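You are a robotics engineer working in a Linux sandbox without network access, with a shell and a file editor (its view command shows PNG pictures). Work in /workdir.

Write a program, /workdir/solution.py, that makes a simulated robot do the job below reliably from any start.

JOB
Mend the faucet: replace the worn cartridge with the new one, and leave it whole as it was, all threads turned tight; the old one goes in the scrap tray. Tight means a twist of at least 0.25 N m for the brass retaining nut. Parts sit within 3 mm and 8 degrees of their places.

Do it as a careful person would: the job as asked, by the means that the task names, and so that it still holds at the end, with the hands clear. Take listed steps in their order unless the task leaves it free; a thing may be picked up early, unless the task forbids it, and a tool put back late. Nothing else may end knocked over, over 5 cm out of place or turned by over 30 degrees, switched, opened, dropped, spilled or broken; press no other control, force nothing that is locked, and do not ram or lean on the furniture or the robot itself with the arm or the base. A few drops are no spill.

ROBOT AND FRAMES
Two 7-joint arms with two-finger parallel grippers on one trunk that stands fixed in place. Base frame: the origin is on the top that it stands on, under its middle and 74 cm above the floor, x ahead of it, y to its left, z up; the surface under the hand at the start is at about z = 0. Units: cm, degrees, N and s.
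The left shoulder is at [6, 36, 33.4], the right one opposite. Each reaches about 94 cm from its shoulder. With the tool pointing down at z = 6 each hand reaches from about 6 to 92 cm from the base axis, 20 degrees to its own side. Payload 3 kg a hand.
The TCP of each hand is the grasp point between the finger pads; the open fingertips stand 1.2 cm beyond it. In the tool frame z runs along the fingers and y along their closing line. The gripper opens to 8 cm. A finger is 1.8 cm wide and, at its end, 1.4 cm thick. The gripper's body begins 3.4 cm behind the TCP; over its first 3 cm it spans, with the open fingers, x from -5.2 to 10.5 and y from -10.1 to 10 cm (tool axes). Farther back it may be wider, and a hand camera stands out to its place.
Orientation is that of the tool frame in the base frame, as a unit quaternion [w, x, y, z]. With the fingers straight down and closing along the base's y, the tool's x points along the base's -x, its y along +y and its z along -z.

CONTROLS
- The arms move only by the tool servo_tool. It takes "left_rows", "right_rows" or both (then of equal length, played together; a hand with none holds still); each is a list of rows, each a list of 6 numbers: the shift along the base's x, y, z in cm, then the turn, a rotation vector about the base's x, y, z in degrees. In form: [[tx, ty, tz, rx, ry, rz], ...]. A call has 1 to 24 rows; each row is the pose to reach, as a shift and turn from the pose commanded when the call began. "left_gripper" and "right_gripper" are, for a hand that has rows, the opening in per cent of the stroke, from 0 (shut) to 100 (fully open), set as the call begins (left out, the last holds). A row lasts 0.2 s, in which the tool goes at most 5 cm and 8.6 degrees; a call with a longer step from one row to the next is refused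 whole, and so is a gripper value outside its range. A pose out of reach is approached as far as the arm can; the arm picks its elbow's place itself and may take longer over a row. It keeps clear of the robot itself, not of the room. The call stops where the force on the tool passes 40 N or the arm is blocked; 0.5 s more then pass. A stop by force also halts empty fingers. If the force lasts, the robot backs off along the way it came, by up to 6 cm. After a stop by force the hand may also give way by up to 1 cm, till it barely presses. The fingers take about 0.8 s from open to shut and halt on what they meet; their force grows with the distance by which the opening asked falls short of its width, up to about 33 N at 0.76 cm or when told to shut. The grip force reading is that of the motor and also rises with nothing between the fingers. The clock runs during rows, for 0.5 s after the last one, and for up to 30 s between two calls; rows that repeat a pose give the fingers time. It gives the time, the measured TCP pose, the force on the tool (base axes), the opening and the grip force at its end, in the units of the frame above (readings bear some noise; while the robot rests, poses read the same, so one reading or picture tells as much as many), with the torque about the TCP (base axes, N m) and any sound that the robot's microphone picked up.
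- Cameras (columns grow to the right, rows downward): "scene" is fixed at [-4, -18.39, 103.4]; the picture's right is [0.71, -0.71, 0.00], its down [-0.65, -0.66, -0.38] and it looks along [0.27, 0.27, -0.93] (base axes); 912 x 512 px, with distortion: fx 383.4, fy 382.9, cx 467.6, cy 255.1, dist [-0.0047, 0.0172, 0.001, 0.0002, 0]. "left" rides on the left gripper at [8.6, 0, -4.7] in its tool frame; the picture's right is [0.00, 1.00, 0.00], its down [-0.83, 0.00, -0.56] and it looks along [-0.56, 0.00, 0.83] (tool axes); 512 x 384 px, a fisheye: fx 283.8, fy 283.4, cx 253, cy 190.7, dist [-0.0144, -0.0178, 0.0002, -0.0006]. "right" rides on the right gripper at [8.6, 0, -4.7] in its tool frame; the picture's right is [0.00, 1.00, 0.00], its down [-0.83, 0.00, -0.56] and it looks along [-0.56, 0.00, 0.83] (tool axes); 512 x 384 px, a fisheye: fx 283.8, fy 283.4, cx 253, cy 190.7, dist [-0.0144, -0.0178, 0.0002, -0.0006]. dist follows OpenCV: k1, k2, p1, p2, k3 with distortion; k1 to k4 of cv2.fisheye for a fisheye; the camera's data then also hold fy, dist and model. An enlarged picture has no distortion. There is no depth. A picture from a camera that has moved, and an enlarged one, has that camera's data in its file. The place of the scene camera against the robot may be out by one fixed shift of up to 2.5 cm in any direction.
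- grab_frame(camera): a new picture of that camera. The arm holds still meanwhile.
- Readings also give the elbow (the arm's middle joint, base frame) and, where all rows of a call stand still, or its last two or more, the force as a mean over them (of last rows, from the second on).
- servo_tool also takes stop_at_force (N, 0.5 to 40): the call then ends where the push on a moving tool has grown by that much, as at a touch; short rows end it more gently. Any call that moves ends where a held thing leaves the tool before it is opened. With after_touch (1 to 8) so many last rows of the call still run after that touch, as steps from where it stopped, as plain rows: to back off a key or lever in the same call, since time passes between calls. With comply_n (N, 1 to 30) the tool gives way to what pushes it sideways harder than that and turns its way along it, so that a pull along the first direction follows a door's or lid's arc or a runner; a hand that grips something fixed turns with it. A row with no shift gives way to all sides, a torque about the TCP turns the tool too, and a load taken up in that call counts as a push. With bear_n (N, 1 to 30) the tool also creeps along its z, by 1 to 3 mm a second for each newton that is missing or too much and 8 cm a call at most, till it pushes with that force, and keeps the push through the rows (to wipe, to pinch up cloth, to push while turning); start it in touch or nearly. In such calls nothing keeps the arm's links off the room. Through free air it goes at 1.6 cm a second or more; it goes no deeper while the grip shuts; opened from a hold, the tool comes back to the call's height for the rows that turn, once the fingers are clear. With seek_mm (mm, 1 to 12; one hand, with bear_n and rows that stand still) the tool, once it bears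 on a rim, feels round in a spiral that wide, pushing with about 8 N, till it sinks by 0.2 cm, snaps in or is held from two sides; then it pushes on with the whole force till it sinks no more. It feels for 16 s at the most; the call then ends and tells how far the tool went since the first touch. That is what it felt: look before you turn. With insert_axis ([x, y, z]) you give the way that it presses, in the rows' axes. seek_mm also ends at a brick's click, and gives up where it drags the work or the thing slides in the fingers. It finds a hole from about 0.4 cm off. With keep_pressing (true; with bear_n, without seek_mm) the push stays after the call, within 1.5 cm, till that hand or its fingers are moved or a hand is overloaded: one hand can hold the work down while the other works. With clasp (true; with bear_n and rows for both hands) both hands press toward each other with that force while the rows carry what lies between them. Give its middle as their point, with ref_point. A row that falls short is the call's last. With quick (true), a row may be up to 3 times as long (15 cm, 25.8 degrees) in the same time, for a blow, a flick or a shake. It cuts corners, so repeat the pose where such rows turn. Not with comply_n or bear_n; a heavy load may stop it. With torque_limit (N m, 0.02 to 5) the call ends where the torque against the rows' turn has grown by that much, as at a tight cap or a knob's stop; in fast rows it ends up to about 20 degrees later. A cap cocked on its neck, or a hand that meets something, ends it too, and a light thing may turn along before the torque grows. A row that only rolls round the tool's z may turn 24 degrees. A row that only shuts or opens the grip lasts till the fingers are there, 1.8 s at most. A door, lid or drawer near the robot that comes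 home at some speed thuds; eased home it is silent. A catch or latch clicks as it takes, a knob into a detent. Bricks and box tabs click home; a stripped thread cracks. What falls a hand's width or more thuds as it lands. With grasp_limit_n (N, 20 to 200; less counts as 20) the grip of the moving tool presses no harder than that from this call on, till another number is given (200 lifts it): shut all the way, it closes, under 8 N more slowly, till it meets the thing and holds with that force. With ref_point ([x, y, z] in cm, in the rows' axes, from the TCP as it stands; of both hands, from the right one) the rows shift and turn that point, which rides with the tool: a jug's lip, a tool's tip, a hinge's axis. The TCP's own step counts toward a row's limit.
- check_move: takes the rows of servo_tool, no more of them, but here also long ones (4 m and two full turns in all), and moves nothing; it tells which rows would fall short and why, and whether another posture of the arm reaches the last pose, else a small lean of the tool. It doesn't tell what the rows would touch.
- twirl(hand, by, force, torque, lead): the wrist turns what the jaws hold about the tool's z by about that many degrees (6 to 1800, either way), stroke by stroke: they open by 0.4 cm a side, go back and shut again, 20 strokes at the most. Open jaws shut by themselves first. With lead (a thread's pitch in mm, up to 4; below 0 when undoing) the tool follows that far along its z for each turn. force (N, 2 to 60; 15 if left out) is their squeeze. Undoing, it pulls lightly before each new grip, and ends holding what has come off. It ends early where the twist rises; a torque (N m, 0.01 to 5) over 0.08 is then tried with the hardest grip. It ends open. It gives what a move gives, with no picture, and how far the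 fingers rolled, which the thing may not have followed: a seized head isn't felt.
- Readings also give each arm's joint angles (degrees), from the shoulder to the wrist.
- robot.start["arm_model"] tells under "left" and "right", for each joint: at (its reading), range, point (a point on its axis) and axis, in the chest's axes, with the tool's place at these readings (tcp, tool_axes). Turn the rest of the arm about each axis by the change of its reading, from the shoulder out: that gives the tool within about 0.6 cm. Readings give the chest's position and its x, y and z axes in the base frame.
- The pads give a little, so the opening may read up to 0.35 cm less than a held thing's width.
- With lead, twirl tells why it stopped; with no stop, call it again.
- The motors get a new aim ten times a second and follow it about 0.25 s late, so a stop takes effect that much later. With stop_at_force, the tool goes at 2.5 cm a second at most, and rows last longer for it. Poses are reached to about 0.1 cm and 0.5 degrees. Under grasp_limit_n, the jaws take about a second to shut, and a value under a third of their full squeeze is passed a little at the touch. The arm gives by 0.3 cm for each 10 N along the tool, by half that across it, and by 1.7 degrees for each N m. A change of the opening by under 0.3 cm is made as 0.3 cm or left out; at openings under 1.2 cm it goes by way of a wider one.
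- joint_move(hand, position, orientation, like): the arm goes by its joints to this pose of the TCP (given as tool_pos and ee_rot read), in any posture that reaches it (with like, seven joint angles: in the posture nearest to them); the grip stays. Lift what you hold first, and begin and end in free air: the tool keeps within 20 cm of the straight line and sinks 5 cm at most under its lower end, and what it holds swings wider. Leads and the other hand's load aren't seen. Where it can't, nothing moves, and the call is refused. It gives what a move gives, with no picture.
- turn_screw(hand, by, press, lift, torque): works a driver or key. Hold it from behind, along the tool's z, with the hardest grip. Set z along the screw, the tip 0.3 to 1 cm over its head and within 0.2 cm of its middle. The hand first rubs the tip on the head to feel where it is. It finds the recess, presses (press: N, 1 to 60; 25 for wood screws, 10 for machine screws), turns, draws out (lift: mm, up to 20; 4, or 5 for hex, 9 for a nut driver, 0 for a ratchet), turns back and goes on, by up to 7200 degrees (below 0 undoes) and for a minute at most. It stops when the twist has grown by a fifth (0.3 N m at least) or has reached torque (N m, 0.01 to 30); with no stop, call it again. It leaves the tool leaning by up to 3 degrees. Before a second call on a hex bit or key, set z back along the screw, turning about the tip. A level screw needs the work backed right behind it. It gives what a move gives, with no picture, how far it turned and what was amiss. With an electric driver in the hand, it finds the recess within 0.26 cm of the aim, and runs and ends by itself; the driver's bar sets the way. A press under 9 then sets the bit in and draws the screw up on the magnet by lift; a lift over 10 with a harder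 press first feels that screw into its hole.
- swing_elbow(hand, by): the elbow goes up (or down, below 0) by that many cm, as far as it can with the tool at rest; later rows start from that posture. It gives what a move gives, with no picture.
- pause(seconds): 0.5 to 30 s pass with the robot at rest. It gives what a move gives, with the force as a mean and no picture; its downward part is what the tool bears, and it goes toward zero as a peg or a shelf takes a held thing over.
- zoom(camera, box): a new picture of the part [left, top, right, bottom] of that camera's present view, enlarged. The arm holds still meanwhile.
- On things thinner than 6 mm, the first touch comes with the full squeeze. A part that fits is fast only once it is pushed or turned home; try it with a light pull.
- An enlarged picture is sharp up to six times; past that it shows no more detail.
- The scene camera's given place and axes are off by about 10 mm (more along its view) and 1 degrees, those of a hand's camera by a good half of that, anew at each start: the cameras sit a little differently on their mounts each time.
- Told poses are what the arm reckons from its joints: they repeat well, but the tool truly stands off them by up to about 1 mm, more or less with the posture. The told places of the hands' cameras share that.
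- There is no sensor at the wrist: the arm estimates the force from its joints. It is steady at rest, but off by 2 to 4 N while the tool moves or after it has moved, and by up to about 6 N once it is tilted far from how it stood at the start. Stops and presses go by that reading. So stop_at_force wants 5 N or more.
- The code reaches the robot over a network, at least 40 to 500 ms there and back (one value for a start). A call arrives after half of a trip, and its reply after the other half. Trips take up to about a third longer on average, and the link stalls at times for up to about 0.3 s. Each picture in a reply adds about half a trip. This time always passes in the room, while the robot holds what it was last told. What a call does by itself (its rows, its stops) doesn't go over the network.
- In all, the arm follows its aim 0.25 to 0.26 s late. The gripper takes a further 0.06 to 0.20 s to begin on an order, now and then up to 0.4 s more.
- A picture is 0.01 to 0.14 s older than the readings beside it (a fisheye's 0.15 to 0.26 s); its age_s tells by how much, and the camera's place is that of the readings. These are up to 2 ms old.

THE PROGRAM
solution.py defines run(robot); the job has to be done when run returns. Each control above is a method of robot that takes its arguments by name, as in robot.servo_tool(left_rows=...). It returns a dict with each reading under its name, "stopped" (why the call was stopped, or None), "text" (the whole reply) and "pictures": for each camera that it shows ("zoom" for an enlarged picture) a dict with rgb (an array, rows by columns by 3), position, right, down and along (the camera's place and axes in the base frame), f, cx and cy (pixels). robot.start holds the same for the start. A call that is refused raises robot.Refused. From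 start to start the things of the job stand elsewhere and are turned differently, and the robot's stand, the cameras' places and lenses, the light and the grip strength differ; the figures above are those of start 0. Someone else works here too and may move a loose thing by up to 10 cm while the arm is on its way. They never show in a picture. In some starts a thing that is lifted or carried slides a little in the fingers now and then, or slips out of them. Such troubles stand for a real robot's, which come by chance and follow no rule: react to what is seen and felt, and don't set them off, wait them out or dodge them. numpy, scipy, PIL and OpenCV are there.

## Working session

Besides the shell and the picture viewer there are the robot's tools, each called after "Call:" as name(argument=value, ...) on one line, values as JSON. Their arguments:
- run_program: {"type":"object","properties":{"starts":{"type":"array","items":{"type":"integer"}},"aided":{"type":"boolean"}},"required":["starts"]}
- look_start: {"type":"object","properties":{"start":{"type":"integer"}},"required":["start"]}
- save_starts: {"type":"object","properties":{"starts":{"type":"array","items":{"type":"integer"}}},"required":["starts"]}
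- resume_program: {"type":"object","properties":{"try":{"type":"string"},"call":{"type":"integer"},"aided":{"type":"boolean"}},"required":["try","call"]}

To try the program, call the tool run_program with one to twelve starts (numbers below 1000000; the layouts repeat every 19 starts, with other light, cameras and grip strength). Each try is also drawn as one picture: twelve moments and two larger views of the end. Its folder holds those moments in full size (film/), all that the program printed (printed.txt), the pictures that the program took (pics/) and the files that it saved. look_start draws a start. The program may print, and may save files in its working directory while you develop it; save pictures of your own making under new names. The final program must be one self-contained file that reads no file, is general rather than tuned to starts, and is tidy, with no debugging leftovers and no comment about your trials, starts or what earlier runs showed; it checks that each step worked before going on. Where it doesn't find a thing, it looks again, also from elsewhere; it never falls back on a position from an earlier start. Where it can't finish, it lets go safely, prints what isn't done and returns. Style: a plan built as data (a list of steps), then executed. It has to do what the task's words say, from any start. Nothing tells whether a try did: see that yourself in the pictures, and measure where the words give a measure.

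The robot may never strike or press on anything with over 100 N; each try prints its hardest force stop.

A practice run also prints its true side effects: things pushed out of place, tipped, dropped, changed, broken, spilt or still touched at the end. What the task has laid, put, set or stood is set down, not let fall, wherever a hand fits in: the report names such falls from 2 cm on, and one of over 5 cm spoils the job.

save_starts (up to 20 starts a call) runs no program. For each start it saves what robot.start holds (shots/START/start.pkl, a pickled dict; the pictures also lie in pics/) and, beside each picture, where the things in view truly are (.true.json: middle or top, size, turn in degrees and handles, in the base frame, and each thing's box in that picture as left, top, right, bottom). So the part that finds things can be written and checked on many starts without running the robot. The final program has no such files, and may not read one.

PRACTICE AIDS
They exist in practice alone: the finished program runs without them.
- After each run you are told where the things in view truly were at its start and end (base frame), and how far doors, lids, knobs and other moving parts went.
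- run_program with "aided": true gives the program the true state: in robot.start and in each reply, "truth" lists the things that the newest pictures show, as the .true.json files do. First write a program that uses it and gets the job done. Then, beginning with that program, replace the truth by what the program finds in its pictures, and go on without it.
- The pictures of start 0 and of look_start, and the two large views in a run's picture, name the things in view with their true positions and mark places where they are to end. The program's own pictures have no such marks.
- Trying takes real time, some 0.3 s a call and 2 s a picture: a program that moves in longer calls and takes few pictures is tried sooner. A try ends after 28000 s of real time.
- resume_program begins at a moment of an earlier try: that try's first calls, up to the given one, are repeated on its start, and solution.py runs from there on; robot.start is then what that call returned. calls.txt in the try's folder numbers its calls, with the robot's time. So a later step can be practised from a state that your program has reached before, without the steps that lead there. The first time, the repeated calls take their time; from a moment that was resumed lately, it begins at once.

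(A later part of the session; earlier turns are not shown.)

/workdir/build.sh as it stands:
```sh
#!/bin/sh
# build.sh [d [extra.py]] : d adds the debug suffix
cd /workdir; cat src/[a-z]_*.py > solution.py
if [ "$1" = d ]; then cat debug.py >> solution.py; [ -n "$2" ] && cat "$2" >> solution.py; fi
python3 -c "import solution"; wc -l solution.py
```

```bash
cd /workdir && cat src/g_eyes.py src/h_grasps.py
```

```text
# ---------------------------------------------------------------- finding and measuring

STANDING = (1.0, 1.0, 0.05, 0.5, 0.5, 10)
ANYHOW = (1.0, 1.0, 0.3, 6, 6, 10)
IN_FINGERS = (0.4, 0.08, 0.4, 1.5, 6, 3)
SURE = 0.55

# The tool's yaw, its height over the lever's dots, and its shift along its own x and y.
CALIBRATION = ((90, 8, 0, 0), (90, 3.5, 0, 0), (90, 8, -4, 4), (90, 8, 2, -4), (150, 4, 0, 0), (210, 4, 0, 0),
               (180, 10, -4, 0), (30, 4, 0, 0), (0, 10, -4, 0), (-30, 4, 0, 0))


def find_dots(view, near):
    """The pixels of the lever's red dot and of its blue one, or None."""
    blobs = []
    for colour in (vec(*RED) * 0.6, BLUE):
        blobs.append([])
        contours = cv2.findContours(view.tinted(colour).astype(np.uint8), cv2.RETR_LIST, cv2.CHAIN_APPROX_NONE)[0]
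        for contour in contours:
            rim = view.cast(contour[:, 0], DOTS_HEIGHT)[:, :2].astype(np.float32)
            moments = cv2.moments(rim)
            if 0.5 < moments["m00"] / DOT_AREA < 1.7 and cv2.minEnclosingCircle(rim)[1] < 0.4:
                blobs[-1].append(vec(moments["m10"] / moments["m00"], moments["m01"] / moments["m00"], DOTS_HEIGHT))
    pairs = [np.array(pair) for pair in product(*blobs) if abs(np.linalg.norm(pair[0] - pair[1]) - DOTS_APART) < 0.2]
    return view.project(min(pairs, key=lambda pair: np.linalg.norm(pair.mean(axis=0) - near))) if pairs else None


class Eyes:
    """Finds things with the hand cameras and enters them into the room."""

    def __init__(self, pilot):
        self.pilot, self.room = pilot, pilot.room

    def judge(self, views, name, guesses, doubt, reach, axes=None):
        """The best fit from any of the guesses; one of the wrong colour has no support."""
        kind, others = KINDS[name], self.room.solids(name)
        best = Match(None, 0.0)
        for guess in guesses:
            match = fit(views, Solid(kind.shape, guess), doubt, others, reach, axes)
            if match.support > best.support and (
                    kind.colour is None or colour_share(views, Solid(kind.shape, match.pose), kind.colour, others) > 0.4):
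                best = match
        return best

    def spot(self, views, name, centre, span, step, ways=None):
        """The best match for a thing that lies on the bench within the span of the centre."""
        kind, others = KINDS[name], self.room.solids(name)
        places = centre * [1, 1, 0] + grid(span, step)
        places[:, 2] = self.room.ground(places) * bool(kind.grips)
        likely = np.zeros(len(places), bool)
        for view in views:
            pixels = view.project(places + middle_of(kind.shape) * bool(kind.grips))
            signs = view.tinted(kind.colour) if kind.colour else np.linalg.norm(view.grain(2.0), axis=-1) > 0.5
            size = 1 + int(np.ptp(kind.shape.skin[:, 1]) * view.scale(centre))
            likely |= view.shows(pixels) & (sample(cv2.blur(signs * 1.0, (size, size)), pixels[None])[0] > 0.1)
        places = places[likely & (gap_to(others, places + 1.5 * UP) > 0.4)]
        tiles = np.unique(np.c_[(places - centre)[:, :2] / (24 * step), places[:, 2]].round(), axis=0, return_inverse=True)[1]
        best = Match(None, 0.0)
        for way in ways or kind.ways:
            bundles = [(rest.moved(tile.mean(axis=0)), tile - tile.mean(axis=0))
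                       for tile in (places[tiles.ravel() == k] for k in np.unique(tiles)) for rest in rests(kind, way, step)]
            guesses = search(views, kind.shape, bundles, step, others)
            match = self.judge(views, name, guesses, ANYHOW if kind.grips else STANDING, 2 * step)
            best = max(best, match, key=lambda found: found.support)
        return best

    def spot_on_faucet(self, views, name):
        """The best match for a part that sits on the faucet, home or not."""
        kind = KINDS[name]
        shifts = np.concatenate([grid(0.4, 0.2) + z * UP for z in np.arange(0, 15.5 - kind.seat, 0.2)])
        bundles = [(Pose(self.room.seat(name).p, rest.R), shifts) for rest in rests(kind, UPRIGHT, 0.3)]
        guesses = search(views, kind.shape, bundles, 0.2, self.room.solids(name))
        return self.judge(views, name, guesses, (0.3, 0.3, 0.5, 12, 12, 10), 0.6)

    def views_of(self, point, radius, name, slants=(12, 35)):
        """Enlarged pictures of the point from different sides."""
        views, stations = [], []
        for slant in slants:
            if self.pilot.face(point, 20, slant, name, stations):
                stations.append(self.pilot.arm.pose)
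                views.append(self.pilot.arm.look(point, radius))
        return views

    def inspect(self, name, point):
        """Look closely for the part at that point; enter it and tell whether it is there."""
        kind = KINDS[name]
        views = self.views_of(point, np.linalg.norm(kind.shape.skin - middle_of(kind.shape), axis=1).max() + 2.5, name)
        if not views:
            return False
        match = self.spot_on_faucet(views, name) if point[2] > 8 else self.spot(views, name, point, 2.0, 0.2)
        if match.support < SURE:
            return False
        pose = match.pose
        if kind.shape is CARTRIDGE and pose.lean < 30:
            def tab_rating(guess):
                hiding = [Solid(CARTRIDGE, guess), *self.room.solids(name)]
                return sum(rate([view], Solid(Shape(TAB), guess), np.zeros((1, 3)), 0.03, hiding)[0] for view in views)
            pose = max((pose * Pose(R=turn(rz=quarter)) for quarter in range(0, 360, 90)), key=tab_rating)
        self.room.poses[name] = pose
        return True

    def locate(self, name, last_seen):
        """Look for a part where it was seen last, then farther and farther off, then all over again from new sides."""
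        self.room.poses.pop(name, None)
        axis = self.room.poses["faucet"].p
        if np.linalg.norm((last_seen - axis)[:2]) < 6 and last_seen[2] > 8:
            if self.inspect(name, axis + (KINDS[name].seat + 2) * UP):
                return
        aims = [aim for aim in vec(28, -6, 0) + grid(44, 22) if 0 < aim[0] < 66 and -66 < aim[1] < 50]
        aims = [last_seen * [1, 1, 0]] * 3 + sorted(aims, key=lambda aim: np.linalg.norm(aim - last_seen)) * 2
        stations = {}
        for aim in aims:
            before = stations.setdefault(tuple(aim), [])
            if self.pilot.face(aim + 2 * UP, 32, 25, name, before):
                before.append(self.pilot.arm.pose)
                match = self.spot([self.pilot.arm.look(aim, 16)], name, aim, 15, 0.35)
                if match.support > 0.7 * SURE and self.inspect(name, match.pose(middle_of(KINDS[name].shape))):
                    return
        raise Setback(f"the {name} is nowhere to be seen")

    def check(self, name):
        """Measure a part at rest anew from where the hand stands; tell whether it is still about there."""
        kind, pose = KINDS[name], self.room.poses[name]
        view = self.pilot.arm.look(self.room.middle(name), 5.0)
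        guesses = search([view], kind.shape, [(pose, grid(1.2, 0.12))], 0.12, self.room.solids(name) + view.fingers)
        doubt = STANDING if pose.lean < 2 else (1.0, 1.0, 0.1, 3, 3, 10)
        match = self.judge([view], name, [pose, *guesses], doubt, 0.3)
        if match.support > SURE:
            self.room.poses[name] = match.pose
        return match.support > SURE

    def measure_load(self, guide=None):
        """Measure how the held part sits in the fingers, and the guide below it, if one is named."""
        arm = self.pilot.arm
        shape, pose = arm.load()
        view = arm.look(pose(middle_of(shape) * 0.5), 5.5)
        hiding = view.fingers.pop()
        shifts = grid(1.0, 0.1)[:, [0, 2, 1]] @ arm.pose.R.T
        bundles = [(arm.pose * Pose(R=turn(ry=pitch)) * arm.grasp, shifts) for pitch in (-24, -16, -8, 0, 8, 16, 24)]
        guesses = [hiding.pose] + search([view], shape, bundles, 0.1, view.fingers, keep=2)
        match = self.judge([view], arm.held, guesses, IN_FINGERS, 0.3, arm.pose.R)
        if match.support < 0.8 * SURE:
            raise Setback(f"the {arm.held} can't be made out in the fingers")
        arm.grasp = arm.pose.inverse() * match.pose
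        if guide:
            view.fingers.append(arm.load())
            match = self.judge([view], guide, [self.room.poses[guide]], (0.1, 0.1, 0.03, 0.3, 0.3, 1.5), 0.25)
            return match.pose if match.support > SURE else None
        return None

    def calibrate(self):
        """Find the true place of the working arm's camera from many views of the two dots on the lever."""
        arm, near, sightings = self.pilot.arm, self.room.poses["faucet"].p + DOTS_HEIGHT * UP, []
        for yaw, height, x, y in CALIBRATION:
            R = turn(rz=arm.sign * yaw) @ DOWN
            pose = Pose(near + height * UP + R @ vec(x, y, 0), R)
            if arm.strain(pose) < np.inf and self.pilot.travel(pose):
                view = arm.look(near, 3.0)
                dots = find_dots(view, near)
                if dots is not None:
                    sightings.append((view, dots))
        if len(sightings) < 5:
            raise Setback(f"the {arm.side} camera doesn't see the dots of the lever")

        def misses(values):
            dots = values[6:].reshape(2, 3)
            errors = [0.02 * values[:3], 0.01 * values[3:6], [dots[:, 2].mean() - DOTS_HEIGHT]]
            for view, pixels in sightings:
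                view.pose = view.told * Pose(values[:3], turn(*values[3:6]))
                errors.append((view.project(dots) - pixels).ravel() / view.scale(near))
            return np.concatenate(errors)

        first = np.r_[np.zeros(6), sightings[0][0].cast(sightings[0][1], DOTS_HEIGHT).ravel()]
        result = least_squares(misses, first, loss="soft_l1", f_scale=0.05)
        if np.median(abs(result.fun)) > 0.05:
            raise Setback(f"the views of the {arm.side} camera don't agree")
        arm.mount = Pose(result.x[:3], turn(*result.x[3:6]))
        return [View(view.picture, arm.mount, arm.grey, view.fingers) for view, _ in sightings]


# ---------------------------------------------------------------- choosing how to move a part

# Pick and place are tool poses; over_pick and over_place lie in free air before them.
Transfer = namedtuple("Transfer", "arm grip pick over_pick place over_place")
PITCHES = (0, 15, -15, 30, -30, 40, -40, -50, -56)


def opening(grip):
    return min(8.0, grip.width + 1.6)


def grasps(name, pose, pitches):
    """The tool poses that hold the part where it lies, each with its cost and its grip."""
    kind, axis = KINDS[name], pose.R[:, 2]
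    lying = abs(axis[2]) < 0.85
    down = -UP if lying else -axis * np.sign(axis[2])
    for rank, grip in enumerate(kind.grips):
        if grip.flats or not lying:
            lines = [pose.R @ turn(rz=angle)[:, 1] for angle in grip.flats or range(0, 360, 15)]
        else:
            lines = [side * unit(np.cross(UP, axis)) for side in (-1, 1)]
        centre = pose((grip.z if axis[2] > 0.85 else grip.middle) * UP)
        floor = pose(kind.shape.skin)[:, 2].min()
        for (order, line), pitch in product(enumerate(lines), pitches):
            if abs(line @ down) < 0.15:
                across = unit(np.cross(line, down))
                R = np.c_[across, line, np.cross(across, line)] @ turn(ry=pitch)
                lowest = floor + 0.2 + 1.2 * abs(R[2, 2]) + 0.9 * abs(R[2, 0]) + (grip.width / 2 + 2) * abs(R[2, 1])
                cost = abs(pitch) / 8 + 1.5 * rank + (0.7 * order if name == "lever" else 0)
                yield cost, grip, Pose(centre + max(0, lowest - centre[2]) * UP, R)


class Planner:
    """Chooses the arm, the grasp and the place with which a part can be taken to one of several goals."""

    def __init__(self, pilot):
        self.pilot, self.room = pilot, pilot.room

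    def transfer(self, name, goals):
        """The easiest transfer; goals gives, for an arm and its tool pose on the part, part poses with their costs."""
        pilot, pose, choices = self.pilot, self.room.poses[name], []
        straight = self.room.on_faucet(name) and KINDS[name].shape is not CARTRIDGE
        for arm, (cost, grip, pick) in product(pilot.arms, grasps(name, pose, (0,) if straight else PITCHES)):
            cost += arm.strain(pick) + 2 * (arm is not pilot.arm) + abs(arm.posture(pick)[3] + 44) / 200
            if cost < np.inf:
                choices.append((cost + min((cost for cost, _ in islice(goals(arm, pick), 24)), default=np.inf), arm, grip, pick))
        for cost, arm, grip, pick in sorted(choices, key=lambda choice: choice[0]):
            grasp, width = pick.inverse() * pose, opening(grip)
            over_pick = cost < np.inf and pilot.shaft(arm, pick, width, name, grasp, True)
            if not over_pick:
                continue
            pilot.use(arm)
            there = pilot.route(arm, arm.pose, over_pick, width)
            if there is None or not arm.reaches(there + [pick]):
                continue
            places = ((goal * grasp.inverse()) for _, goal in goals(arm, pick))
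            shafts = ((place, pilot.shaft(arm, place, width, name, grasp, False)) for place in islice(places, 150))
            for place, over_place in islice((pair for pair in shafts if pair[1]), 4):
                rest = self.room.poses.pop(name)
                on = pilot.route(arm, over_pick, over_place, grip.width, Solid(KINDS[name].shape, grasp))
                self.room.poses[name] = rest
                if on is not None and arm.reaches(there + [pick] + on + [place]):
                    return Transfer(arm, grip, pick, over_pick, place, over_place)
        return None

    def into_faucet(self, name):
        """The part in its seat; a round one goes back turned as it was, if that can be done."""
        kind, seat = KINDS[name], self.room.seat(name)

        def goals(arm, pick):
            grasp = pick.inverse() * self.room.poses[name]
            if -grasp.R[2, 2] > (0.8 if kind.shape is CARTRIDGE else 0.99):
                turns = [0] if kind.repeat == 360 else range(0, 360, 30)
                poses = [(3.0 * (angle and not kind.repeat), seat * Pose(R=turn(rz=angle))) for angle in turns]
                yield from self.ranked(arm, grasp, poses)
        return goals

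    def ranked(self, arm, grasp, goals):
        rated = [(cost + arm.strain(goal * grasp.inverse()), goal) for cost, goal in goals]
        return sorted((pair for pair in rated if pair[0] < np.inf), key=lambda pair: pair[0])

    def free_spots(self, name):
        """Open places on the bench, those near the faucet first."""
        faucet = self.room.poses["faucet"].p
        spots = vec(28, -5, 0) + grid(45, 2.5)
        spots = spots[(spots[:, 0] > 8) & (spots[:, 0] < 55) & (spots[:, 1] < 40)]
        spots = spots[np.min([gap_to(self.room.solids(), spots + z * UP, 9) for z in (1, 9)], axis=0) > 5.2]
        if name != "new cartridge" and not self.room.on_faucet("new cartridge"):
            spots = spots[np.linalg.norm(spots - self.room.poses["new cartridge"].p, axis=1) > 11]
        return spots[np.argsort(np.linalg.norm(spots - faucet, axis=1))]

    def onto(self, name, spots, lean=0):
        """The part set down at one of the spots, upright or, with a lean of 90, on its side."""
        shape, pose = KINDS[name].shape, self.room.poses[name]
        faucet = self.room.poses["faucet"].p

        def goals(arm, pick):
            grasp, line, axis = pick.inverse() * pose, pick.R[:, 1], pose.R[:, 2]
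            if lean == 0:
                tip = tilt_between(axis, UP)
                tips = [tip - slack * unit(tip) for slack in ((0, 6, 12) if pose.lean > 45 else (0,))]
            elif abs(axis[2]) < 0.85:
                tips = [tilt_between(axis, unit(axis * [1, 1, 0]))]
            else:
                tips = [side * angle * line for angle, side in product((102, 96, 90, 82), (-1, 1))]
            for tip in tips:
                laid = resting(shape, turn(*tip) @ pose.R)
                if (laid * grasp.inverse())(HAND.skin)[:, 2].min() + spots[0, 2] > 0.5:
                    for spot in spots:
                        turned = [(abs(angle) / 120 + np.linalg.norm(spot - faucet) / 8, Pose(spot, turn(rz=angle)) * laid)
                                  for angle in range(-180, 180, 45)]
                        yield from (pair for pair in self.ranked(arm, grasp, turned) if pair[0] < turned[4][0] + 2.5)
                    return
        return goals
```

```bash
cd /workdir && cat src/i_job.py
```

```text
# ---------------------------------------------------------------- the job

class Job:
    """The steps of the repair. Each one can be begun anew after a setback."""

    def __init__(self, robot):
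        self.robot = robot
        self.room = Room(robot.start["pictures"]["scene"]["position"])
        self.pilot = Pilot(robot, self.room)
        self.eyes, self.planner = Eyes(self.pilot), Planner(self.pilot)
        self.overview, self.lost = [], {}

    @property
    def arm(self):
        return self.pilot.arm

    def make_way(self, _):
        for arm in self.pilot.arms:
            arm.move([arm.pose.moved(max(0, HIGH - arm.pose.p[2]) * UP)])
            arm.move(arm.arc(arm.pose, arm.rest), 4.0)

    def survey(self, _):
        """Look over the bench from high up until the faucet, the tray and the leaflet are found."""
        arm, centre = self.arm, vec(28, 0, 0)
        for place in ((28, -3), (34, 14), (38, -16)):
            for yaw in (0, 90, 180):
                arm.move(arm.arc(arm.pose, Pose((*place, HIGH), turn(rz=yaw) @ DOWN)), 4.0)
                self.overview.append(arm.look())
            arm.grey = np.median([view.chroma() + view.grey for view in self.overview], axis=(0, 1, 2))
            self.overview = [View(view.picture, arm.mount, arm.grey, view.fingers) for view in self.overview]
            for name, step in (("faucet", 0.7), ("tray", 0.7), ("leaflet", 1.5)):
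                if name not in self.room.poses:
                    match = self.eyes.spot(self.overview[-3:], name, centre, 36, step)
                    if match.support > 0.6 * SURE:
                        self.room.poses[name] = match.pose
            if {"faucet", "tray", "leaflet"} <= set(self.room.poses):
                break
        if not {"faucet", "tray"} <= set(self.room.poses):
            raise Setback("the faucet or the tray is nowhere to be seen")
        self.assemble()

    def assemble(self):
        self.room.poses["barrel"] = self.room.poses["faucet"]
        self.room.poses.update({name: self.room.seat(name) for name in STACK})

    def calibrate(self, side):
        self.pilot.use(next(arm for arm in self.pilot.arms if arm.side == side))
        arm = self.arm
        if not self.pilot.face(self.room.poses["faucet"].p + DOTS_HEIGHT * UP, 20, 30) or arm is not self.arm:
            raise Setback(f"the {side} camera doesn't get to the faucet")
        view = arm.look()
        arm.grey = np.median(view.chroma() + view.grey, axis=(0, 1))
        views = self.eyes.calibrate()
        if side == "right":
            self.overview = [View(view.picture, arm.mount, arm.grey, view.fingers) for view in self.overview]
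            for name in {"faucet", "tray", "leaflet"} & set(self.room.poses):
                match = self.eyes.judge(self.overview, name, [self.room.poses[name]], STANDING, 1.5)
                self.room.poses[name] = match.pose or self.room.poses[name]
            self.assemble()
            match = self.eyes.judge(views, "dome", [self.room.poses["dome"]], STANDING, 0.4)
            if match.support < SURE:
                raise Setback("the dome can't be made out")
            self.room.poses["faucet"] = Pose(match.pose.p * [1, 1, 0], turn(rz=self.room.poses["faucet"].yaw))
            self.assemble()
            self.room.poses["lever"] *= Pose(R=turn(ry=-4))

    def find(self, name):
        match = self.eyes.spot(self.overview, name, vec(24, -5, 0), 30, 0.4, [UPRIGHT])
        if match.pose is None or not self.eyes.inspect(name, match.pose(middle_of(KINDS[name].shape))):
            self.eyes.locate(name, self.room.poses["faucet"].p)

    def recover(self):
        """Get back to empty fingers in free air, with every part's place known."""
        arm = self.arm
        if arm.held and not arm.holds():
            self.lost[arm.held] = arm.load().pose.p
            arm.held = None
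        if arm.exit:
            if not arm.held:
                arm.open(max(arm.width, min(8.0, arm.gripped + 1.6)))
            arm.move([arm.exit], 1.0)
            arm.exit = None
        if arm.held:
            self.put_away()
        for name in list(self.lost):
            self.eyes.locate(name, self.lost[name])
            del self.lost[name]

    def put_away(self):
        """Set the part in the fingers down at a free spot."""
        arm, name = self.arm, self.arm.held
        self.room.poses[name] = arm.load().pose
        goals = list(islice(self.planner.onto(name, self.planner.free_spots(name))(arm, arm.pose), 300))
        del self.room.poses[name]
        for _, goal in goals:
            place = goal * arm.grasp.inverse()
            over = self.pilot.shaft(arm, place, arm.gripped + 1.6, name, arm.grasp, False)
            if over and self.pilot.travel(over):
                return self.set_down(goal)
        raise Setback(f"there is no place for the {name}")

    def pick(self, name, transfer):
        """Take the part and bring it over its new place; return the pose that it is to have there."""
        arm, room, grip = transfer.arm, self.room, transfer.grip
        planned = room.poses[name]
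        goal = transfer.place * transfer.pick.inverse() * planned
        arm.gripped = grip.width
        arm.open(opening(grip))
        if not self.pilot.travel(transfer.over_pick):
            raise Setback(f"there is no way to the {name}")
        self.lost[name] = room.middle(name)
        if not self.eyes.check(name):
            raise Setback(f"the {name} isn't where it was")
        pick = room.poses[name] * planned.inverse() * transfer.pick
        arm.exit = pick.moved(transfer.over_pick.p - transfer.pick.p)
        arm.move([arm.exit])
        if arm.move([pick], 0.5, touch=8):
            raise Setback(f"the hand met something on its way to the {name}")
        if name == "nut" and room.on_faucet(name):
            self.unscrew()
            room.poses[name] = arm.pose * pick.inverse() * room.poses[name]
        arm.open(0)
        if abs(arm.width - grip.width) > 0.45:
            raise Setback(f"the fingers didn't close on the {name}")
        arm.held, arm.gripped, arm.grasp = name, arm.width, arm.pose.inverse() * room.poses.pop(name)
        del self.lost[name]
        arm.exit = Pose(arm.exit.p, arm.pose.R)
        arm.move([arm.pose.moved(0.8 * unit(arm.exit.p - arm.pose.p))], 0.2)
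        arm.move([arm.exit], 1.0)
        arm.exit = None
        if not self.pilot.travel(transfer.over_place):
            raise Setback(f"there is no way on with the {name}")
        return goal

    def unscrew(self):
        for _ in range(4):
            reply = self.arm.order(self.robot.twirl, hand=self.arm.side, by=-720, force=30, lead=-THREAD_PITCH_MM)
            if reply["stopped"]:
                break
        if "come off" not in (reply["stopped"] or ""):
            raise Setback(f"the nut doesn't come off its thread: {reply['stopped']}")

    def release(self):
        arm = self.arm
        name, self.room.poses[arm.held], arm.held = arm.held, arm.load().pose, None
        self.lost[name] = self.room.middle(name)
        arm.open(arm.gripped + 1.6)
        arm.move([arm.pose.moved(arm.exit.p - arm.pose.p)], 1.0)
        arm.exit = None

    def set_down(self, goal):
        """Lower the held part to the goal until it touches, and let go."""
        arm, name = self.arm, self.arm.held
        self.eyes.measure_load()
        place = goal * arm.grasp.inverse()
        place = place.moved(max(0, 0.05 - place(fingers(round(arm.width, 1)).skin)[:, 2].min()) * UP)
        arm.exit = arm.pose
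        met = arm.move([place.moved(0.8 * UP)], 0.5, touch=8) or arm.move([place.moved(-0.6 * UP)], 0.12, touch=6)
        if not met or abs(arm.pose.p[2] - place.p[2]) > 0.45:
            raise Setback(f"the {name} doesn't come to stand where it should")
        self.release()
        if goal.lean < 2:
            self.room.poses[name] = Pose(self.room.poses[name].p * [1, 1, 0] + goal.p * UP, turn(rz=self.room.poses[name].yaw))
            if self.eyes.check(name):
                del self.lost[name]
        self.recover()

    def seat(self, goal):
        """Line the held part up with the faucet, lower it home and let go."""
        arm, name = self.arm, self.arm.held
        kind, arm.exit = KINDS[name], arm.pose
        for height in (arm.load().pose.p[2] - 0.3, kind.mouth + 0.9, kind.mouth + 0.4):
            guide = self.eyes.measure_load(kind.guide)
            if guide is not None:
                goal = Pose(guide.p * [1, 1, 0] + kind.seat * UP, turn(rz=guide.yaw) if kind.repeat == 360 else goal.R)
            above = goal.moved((min(height, arm.load().pose.p[2]) - kind.seat) * UP)
            if arm.move([above * arm.grasp.inverse()], 0.4, touch=8):
                raise Setback(f"the {name} met something over the faucet")
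        home = goal * arm.grasp.inverse()
        arm.move([home.moved(-0.4 * UP)], 0.12, touch=6)
        resting_height = {"nut": 0.9, "dome": 0.4}.get(name, 0.2)
        if arm.pose.p[2] - home.p[2] > resting_height:
            arm.press(10, seek=3)
        if arm.pose.p[2] - home.p[2] > resting_height:
            raise Setback(f"the {name} doesn't go home")
        if name == "dome":
            arm.press(28)
        self.release()
        if self.eyes.check(name):
            del self.lost[name]
        self.recover()

    def move_to(self, name, goals, finish):
        transfer = self.planner.transfer(name, goals)
        if transfer:
            finish(self.pick(name, transfer))
        return bool(transfer)

    def shift(self, name):
        """Set the part down at a free spot, upright if that can be done in one go, else on its side."""
        spots = self.planner.free_spots(name)
        if not any(self.move_to(name, self.planner.onto(name, spots, lean), self.set_down) for lean in (0, 90)):
            raise Setback(f"no hand can move the {name}")

    def take_off(self, name):
        if self.room.on_faucet(name):
            self.shift(name)

    def scrap(self, name):
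        for _ in range(4):
            if self.room.in_tray(name):
                return
            spots = self.room.poses["tray"](grid(1.5, 1.5)[[4, 1, 3, 5, 7]] + 0.4 * UP)
            lean = 0 if self.room.poses[name].lean < 30 else 90
            if not self.move_to(name, self.planner.onto(name, spots, lean), self.set_down):
                self.shift(name)
        raise Setback(f"the {name} isn't in the tray")

    def seated(self, name):
        offset = self.room.seat(name).inverse() * self.room.poses[name]
        return (np.hypot(*offset.p[:2]) < 0.3 and offset.p[2] < (1.0 if name == "nut" else 0.25) and offset.lean < 7
                and (KINDS[name].repeat != 360 or abs(offset.yaw) < 7))

    def install(self, name):
        for _ in range(5):
            if self.seated(name):
                return
            if not self.move_to(name, self.planner.into_faucet(name), self.seat):
                self.shift(name)
        raise Setback(f"the {name} isn't in its seat")

    def tighten(self, name):
        arm, grip = self.arm, KINDS[name].grips[0]
        arm.open(opening(grip))
        arm.exit = arm.pose
        arm.move([Pose(self.room.poses[name](grip.z * UP), arm.pose.R)], 0.5, touch=8)
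        for _ in range(4):
            reply = arm.order(self.robot.twirl, hand=arm.side, by=720, force=30, torque=0.5, lead=THREAD_PITCH_MM)
            if reply["stopped"]:
                break
        self.room.poses[name] = self.room.seat(name)
        self.recover()

    def finish(self, _):
        self.pilot.withdraw()


Step = namedtuple("Step", "text action thing")
PLAN = [
    Step("make way", Job.make_way, None),
    Step("survey the bench", Job.survey, None),
    Step("calibrate the right camera", Job.calibrate, "right"),
    Step("calibrate the left camera", Job.calibrate, "left"),
    Step("find the new cartridge", Job.find, "new cartridge"),
    Step("take off the lever", Job.take_off, "lever"),
    Step("take off the dome", Job.take_off, "dome"),
    Step("unscrew the nut", Job.take_off, "nut"),
    Step("take off the ring", Job.take_off, "ring"),
    Step("put the worn cartridge in the tray", Job.scrap, "worn cartridge"),
    Step("put in the new cartridge", Job.install, "new cartridge"),
    Step("put on the ring", Job.install, "ring"),
    Step("put on the nut", Job.install, "nut"),
    Step("tighten the nut", Job.tighten, "nut"),
    Step("snap on the dome", Job.install, "dome"),
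    Step("put on the lever", Job.install, "lever"),
    Step("take the hands away", Job.finish, None),
]
TRIES = 3


def carry_out(job, step):
    for _ in range(TRIES):
        try:
            job.recover()
            step.action(job, step.thing)
            return True
        except Setback as setback:
            print(f"{step.text}: {setback}")
    return False


def run(robot):
    job = Job(robot)
    for number, step in enumerate(PLAN):
        if not carry_out(job, step):
            print("Not done:", "; ".join(left.text for left in PLAN[number:]))
            return
    print("The faucet is mended.")
```

```bash
cd /workdir && ./build.sh d
```

```text
1472 solution.py
```

Call:
run_program(starts=[3], aided=true)

```text
start 3: the program ran to its end; ended at 275 s after 170 calls; force stops 3, the hardest at 41 N; side effects: faucet nut is still touched; picture: runs/017_start3/film.png
truly, at the start (base frame, cm): cartridge middle [18.7, -14.3, 3.4], turned -109.0 degrees; faucet lever middle [19.2, 0.0, 14.8], turned -90.0 degrees; trim dome middle [22.5, 0.0, 11.9], turned -90.0 degrees; scrap tray top [22.5, 20.0, 0.4], turned -90.0 degrees; leaflet middle [50.2, 6.5, 13.3], turned -102.0 degrees
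truly, at the end (base frame, cm): cartridge middle [18.7, -14.3, 3.4], turned -109.0 degrees; pressure ring middle [22.5, 0.0, 11.6], turned -90.0 degrees; faucet lever middle [35.3, 7.6, 1.1], turned 45.0 degrees; brass retaining nut middle [22.5, 0.0, 11.4], turned -118.0 degrees; trim dome middle [32.9, 17.4, 1.6], turned -135.0 degrees; worn cartridge middle [22.3, 0.0, 11.9], turned -90.0 degrees; scrap tray top [22.5, 20.0, 0.4], turned -90.0 degrees; scrap tray middle [22.5, 20.0, 1.5], turned -90.0 degrees; leaflet middle [50.2, 6.5, 13.3], turned -102.0 degrees
.06 12.2 ] y-105 l0 -> [ 33.  -25.    2.2] y-105 l0
[133 281s]   j017 nut: [22.54  0.23 10.07] y-0.3 l0.5 sup 0.95 err [0.05 0.24 0.12] yaw -0
[136 327s]    twirl left p=[22.46, 0.04, 12.16] F=[-0.8, -2.7, 2.6] Tz=0.03 w=5.33 the force on the tool passed its limit at 40 N (the readings are from after the stop); the commanded pose is n  ['hardest press of base, trunk or arm so far: 142 N', 'stops so far: 2, the hardest at 40 N', 'fingers rolled: -141.0', 'strokes: 3']
unscrew the nut: the nut doesn't come off its thread: the force on the tool passed its limit at 40 N (the readings are from after the stop); the commanded pose is now the measured one
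[144 346s]   j018 nut: [22.52  0.1  10.06] y-10.6 l0.7 sup 0.96 err [0.01 0.11 0.01] yaw -150
[146 348s]  plan nut (2 calls): left w5.15 pick [22.5   0.12 12.26] y-116 l1 -> [ 23.  -25.    2.2] y-161 l0
[150 356s]   j019 nut: [22.57  0.21 10.13] y-11.5 l0.7 sup 0.93 err [0.07 0.22 0.08] yaw -150
[153 370s]    twirl left p=[22.3, 0.13, 12.23] F=[-1.3, 0.5, 2.6] Tz=0.13 w=5.35 the force on the tool passed its limit at 40 N (the readings are from after the stop); the commanded pose is n  ['hardest press of base, trunk or arm so far: 142 N', 'stops so far: 3, the hardest at 40 N', 'fingers rolled: -82.0', 'strokes: 2']
unscrew the nut: the nut doesn't come off its thread: the force on the tool passed its limit at 40 N (the readings are from after the stop); the commanded pose is now the measured one
[161 385s]   j020 nut: [22.52  0.1  10.15] y-11.5 l0.7 sup 0.96 err [0.01 0.11 0.1 ] yaw 122
[163 386s]  plan nut (2 calls): left w5.15 pick [22.5   0.12 12.35] y-117 l1 -> [ 23.  -25.    2.2] y-162 l0
[167 393s]   j021 nut: [22.55  0.23 10.18] y-14.0 l0.7 sup 0.91 err [0.05 0.25 0.13] yaw 120
[170 408s]    twirl left p=[22.15, 0.08, 12.69] F=[0.4, -5.8, -4.7] Tz=0.09 w=5.12 the force on the tool passed its limit at 41 N (the readings are from after the stop); the commanded pose is n  ['hardest press of base, trunk or arm so far: 142 N', 'stops so far: 4, the hardest at 41 N', 'fingers rolled: -107.0', 'strokes: 2']
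unscrew the nut: the nut doesn't come off its thread: the force on the tool passed its limit at 41 N (the readings are from after the stop); the commanded pose is now the measured one
Not done: unscrew the nut; take off the ring; put the worn cartridge in the tray; put in the new cartridge; put on the ring; put on the nut; tighten the nut; snap on the dome; put on the lever; take the hands away
[170 408s] end
```

```bash
cd /workdir && cat runs/017_start3/printed.txt | cut -c1-420; ls runs/017_start3 runs/017_start3/film; cat runs/017_start3/calls.txt | sed -n 120,172p | cut -c1-200
```

```text
[0 0s] STEP 0 make way
[4 8s] STEP 1 survey the bench
[10 36s]   j001 faucet: [22.57  0.03  0.02] y0.2 l0.4 sup 0.66 
[10 38s]   j002 tray: [22.58 20.12 -0.02] y0.2 l0.3 sup 0.80 err [ 0.09  0.12 -0.02] yaw 0
[10 43s]   j003 leaflet: [50.27  6.46  0.19] y-11.5 l0.4 sup 0.97 err [-1.95  0.29  0.12] yaw 1
[10 43s] STEP 2 calibrate the right camera
[44 108s]  mount [-0.1  -0.19  0.24] [0.42 0.25 0.12] views 10 lens [ 8.6   0.   -4.75] grey [-0.02  0.02]
[44 108s]   j004 leaflet: [50.22  6.38  0.01] y-11.7 l1.8 sup 0.87 err [-2.35  0.31 -0.11] yaw 0
[44 109s]   j005 tray: [22.43 19.89 -0.14] y0.4 l1.0 sup 0.60 err [-0.05 -0.12 -0.14] yaw 0
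[44 109s]   j006 faucet: [22.6  -0.12  0.  ] y-0.2 l0.3 sup 0.72 
[44 110s]   j007 dome: [22.52 -0.06 10.35] y-1.6 l0.8 sup 0.84 err [ 0.04 -0.04  0.  ] yaw -2
[44 110s] STEP 3 calibrate the left camera
[80 164s]  mount [0.   0.48 0.78] [ 0.64 -0.15 -0.24] views 10 lens [ 8.62  0.03 -4.71] grey [-0.02  0.01]
[80 164s] STEP 4 find the new cartridge
[80 164s]   j008 new cartridge: [ 18.66 -14.75  -0.93] y153.7 l1.5 sup 0.62 err [ 0.2  -0.48 -0.94] yaw 173
[86 176s]   j009 new cartridge: [ 18.94 -14.23   0.01] y-19.5 l0.7 sup 0.87 err [0.08 0.17 0.01] yaw -0
[86 176s]   j010 new cartridge: [ 20.1  -13.21   1.6 ] y2.0 l90.8 sup 0.29 err [-1.02 -1.31 -1.65] yaw 21
[86 177s] STEP 5 take off the lever
[88 179s]  plan lever (2 calls): left w3.8 pick [22.43 -0.06 15.3 ] y180 l4 -> [33.  10.   1.4] y-45 l0
[92 186s]   j011 lever: [22.56  0.15 13.91] y0.5 l4.3 sup 0.83 err [ 0.03  0.1  -0.03] yaw 1
[95 192s]    servo_tool left p=[22.42, -0.0, 15.29] F=[0.3, -2.2, 2.0] Tz=0.21 w=3.77   
[101 210s]   j012 lever: [33.12  9.94  4.02] y133.9 l0.9 sup 0.68 err [-0.04  0.19  0.03] yaw -0
[103 217s]    servo_tool left p=[32.83, 9.95, 1.39] F=[-0.6, -1.1, 3.5] Tz=0.13 w=3.77 stopped in row 9 (left hand): the force on the tool changed by as much as was asked; the commanded pose now li  
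[106 222s]   j013 lever: [32.9  10.01 -0.01] y133.5 l0.1 sup 0.80 err [-0.17  0.05 -0.01] yaw -2
[106 222s] STEP 6 take off the dome
[108 225s]  plan dome (2 calls): left w6.05 pick [22.52 -0.06 12.2 ] y-105 l0 -> [33.  17.5  1.8] y-150 l0
[112 231s]   j014 dome: [22.54  0.22 10.39] y-0.2 l0.2 sup 0.83 err [0.05 0.22 0.04] yaw -0
[115 237s]    servo_tool left p=[22.48, 0.17, 12.22] F=[-0.6, -1.6, 1.9] Tz=0.13 w=6.1   
[116 240s]    servo_tool left p=[22.5, 0.16, 13.02] F=[-0.1, -1.3, 1.0] Tz=-0.14 w=6.1  pop 
[119 251s]    servo_tool left p=[32.94, 17.18, 18.94] F=[-0.2, -2.4, 1.8] Tz=-0.02 w=6.1 stopped in row 13 (left hand): the arm was blocked (forearm on something outside); the commanded pose is now t  ['the left forearm leant on something, up to 142 N', 'hardest press of base, trunk or arm so far: 142 N', 'stops so far: 1']
take off the dome: the left arm fell short: stopped in row 13 (left hand): the arm was blocked (forearm on something outside); the commanded pose is now the measured one
[122 260s]   j015 dome: [32.98 17.57  3.94] y-45.6 l1.7 sup 0.76 err [ 0.05  0.13 -0.01] yaw -1
[124 268s]    servo_tool left p=[32.98, 17.44, 1.89] F=[-1.6, -1.5, 1.1] Tz=0.09 w=6.1 stopped in row 9 (left hand): the force on the tool changed by as much as was asked; the commanded pose now li  ['hardest press of base, trunk or arm so far: 142 N', 'stops so far: 1']
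[127 273s]   j016 dome: [33.   17.56  0.01] y-45.7 l0.4 sup 0.78 err [ 0.1   0.15 -0.04] yaw -1
[127 273s] STEP 7 unscrew the nut
[129 275s]  plan nut (2 calls): left w5.15 pick [22.52 -0.06 12.2 ] y-105 l0 -> [ 33.  -25.    2.2] y-105 l0
[133 281s]   j017 nut: [22.54  0.23 10.07] y-0.3 l0.5 sup 0.95 err [0.05 0.24 0.12] yaw -0
[136 327s]    twirl left p=[22.46, 0.04, 12.16] F=[-0.8, -2.7, 2.6] Tz=0.03 w=5.33 the force on the tool passed its limit at 40 N (the readings are from after the stop); the commanded pose is n  ['hardest press of base, trunk or arm so far: 142 N', 'stops so far: 2, the hardest at 40 N', 'fingers rolled: -141.0', 'strokes: 3']
unscrew the nut: the nut doesn't come off its thread: the force on the tool passed its limit at 40 N (the readings are from after the stop); the commanded pose is now the measured one
[144 346s]   j018 nut: [22.52  0.1  10.06] y-10.6 l0.7 sup 0.96 err [0.01 0.11 0.01] yaw -150
[146 348s]  plan nut (2 calls): left w5.15 pick [22.5   0.12 12.26] y-116 l1 -> [ 23.  -25.    2.2] y-161 l0
[150 356s]   j019 nut: [22.57  0.21 10.13] y-11.5 l0.7 sup 0.93 err [0.07 0.22 0.08] yaw -150
[153 370s]    twirl left p=[22.3, 0.13, 12.23] F=[-1.3, 0.5, 2.6] Tz=0.13 w=5.35 the force on the tool passed its limit at 40 N (the readings are from after the stop); the commanded pose is n  ['hardest press of base, trunk or arm so far: 142 N', 'stops so far: 3, the hardest at 40 N', 'fingers rolled: -82.0', 'strokes: 2']
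unscrew the nut: the nut doesn't come off its thread: the force on the tool passed its limit at 40 N (the readings are from after the stop); the commanded pose is now the measured one
[161 385s]   j020 nut: [22.52  0.1  10.15] y-11.5 l0.7 sup 0.96 err [0.01 0.11 0.1 ] yaw 122
[163 386s]  plan nut (2 calls): left w5.15 pick [22.5   0.12 12.35] y-117 l1 -> [ 23.  -25.    2.2] y-162 l0
[167 393s]   j021 nut: [22.55  0.23 10.18] y-14.0 l0.7 sup 0.91 err [0.05 0.25 0.13] yaw 120
[170 408s]    twirl left p=[22.15, 0.08, 12.69] F=[0.4, -5.8, -4.7] Tz=0.09 w=5.12 the force on the tool passed its limit at 41 N (the readings are from after the stop); the commanded pose is n  ['hardest press of base, trunk or arm so far: 142 N', 'stops so far: 4, the hardest at 41 N', 'fingers rolled: -107.0', 'strokes: 2']
unscrew the nut: the nut doesn't come off its thread: the force on the tool passed its limit at 41 N (the readings are from after the stop); the commanded pose is now the measured one
Not done: unscrew the nut; take off the ring; put the worn cartridge in the tray; put in the new cartridge; put on the ring; put on the nut; tighten the nut; snap on the dome; put on the lever; take the hands away
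[170 408s] end
runs/017_start3:
calls.txt
film
film.png
j001.jpg
j001.pkl
j002.jpg
j002.pkl
j003.jpg
j003.pkl
j004.jpg
j004.pkl
j005.jpg
j005.pkl
j006.jpg
j006.pkl
j007.jpg
j007.pkl
j008.jpg
j008.pkl
j009.jpg
j009.pkl
j010.jpg
j010.pkl
j011.jpg
j011.pkl
j012.jpg
j012.pkl
j013.jpg
j013.pkl
j014.jpg
j014.pkl
j015.jpg
j015.pkl
j016.jpg
j016.pkl
j017.jpg
j017.pkl
j018.jpg
j018.pkl
j019.jpg
j019.pkl
j020.jpg
j020.pkl
j021.jpg
j021.pkl
pics
printed.txt
solution.py
state0.pkl
state1.pkl
state2.pkl
state3.pkl
state4.pkl
state5.pkl
state6.pkl
state7.pkl

runs/017_start3/film:
00_0s.png
01_37s.png
02_48s.png
03_65s.png
04_86s.png
05_108s.png
06_123s.png
07_146s.png
08_175s.png
09_217s.png
10_245s.png
11_275s.png
120 175.1 s check_move
121 178.2 s servo_tool
122 178.3 s zoom
123 180.9 s servo_tool
124 183.4 s servo_tool
125 184.7 s servo_tool
126 186.4 s servo_tool
127 186.6 s zoom
128 187.2 s check_move
129 187.5 s check_move
130 188.8 s servo_tool
131 189.0 s check_move
132 192.4 s servo_tool
133 192.6 s zoom
134 193.9 s servo_tool
135 196.8 s servo_tool
136 216.7 s twirl
137 218.2 s servo_tool
138 220.2 s servo_tool
139 220.4 s check_move
140 222.5 s servo_tool
141 222.7 s zoom
142 223.0 s check_move
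143 227.5 s servo_tool
144 227.7 s zoom
145 228.5 s check_move
146 228.8 s check_move
147 229.6 s servo_tool
148 229.8 s check_move
149 234.5 s servo_tool
150 234.7 s zoom
151 236.1 s servo_tool
152 238.9 s servo_tool
153 245.0 s twirl
154 246.1 s servo_tool
155 249.2 s servo_tool
156 249.4 s check_move
157 251.5 s servo_tool
158 251.7 s zoom
159 252.0 s check_move
160 256.5 s servo_tool
161 256.6 s zoom
162 257.5 s check_move
163 257.8 s check_move
164 258.6 s servo_tool
165 258.8 s check_move
166 263.5 s servo_tool
167 263.7 s zoom
168 265.1 s servo_tool
169 268.2 s servo_tool
170 274.4 s twirl
```

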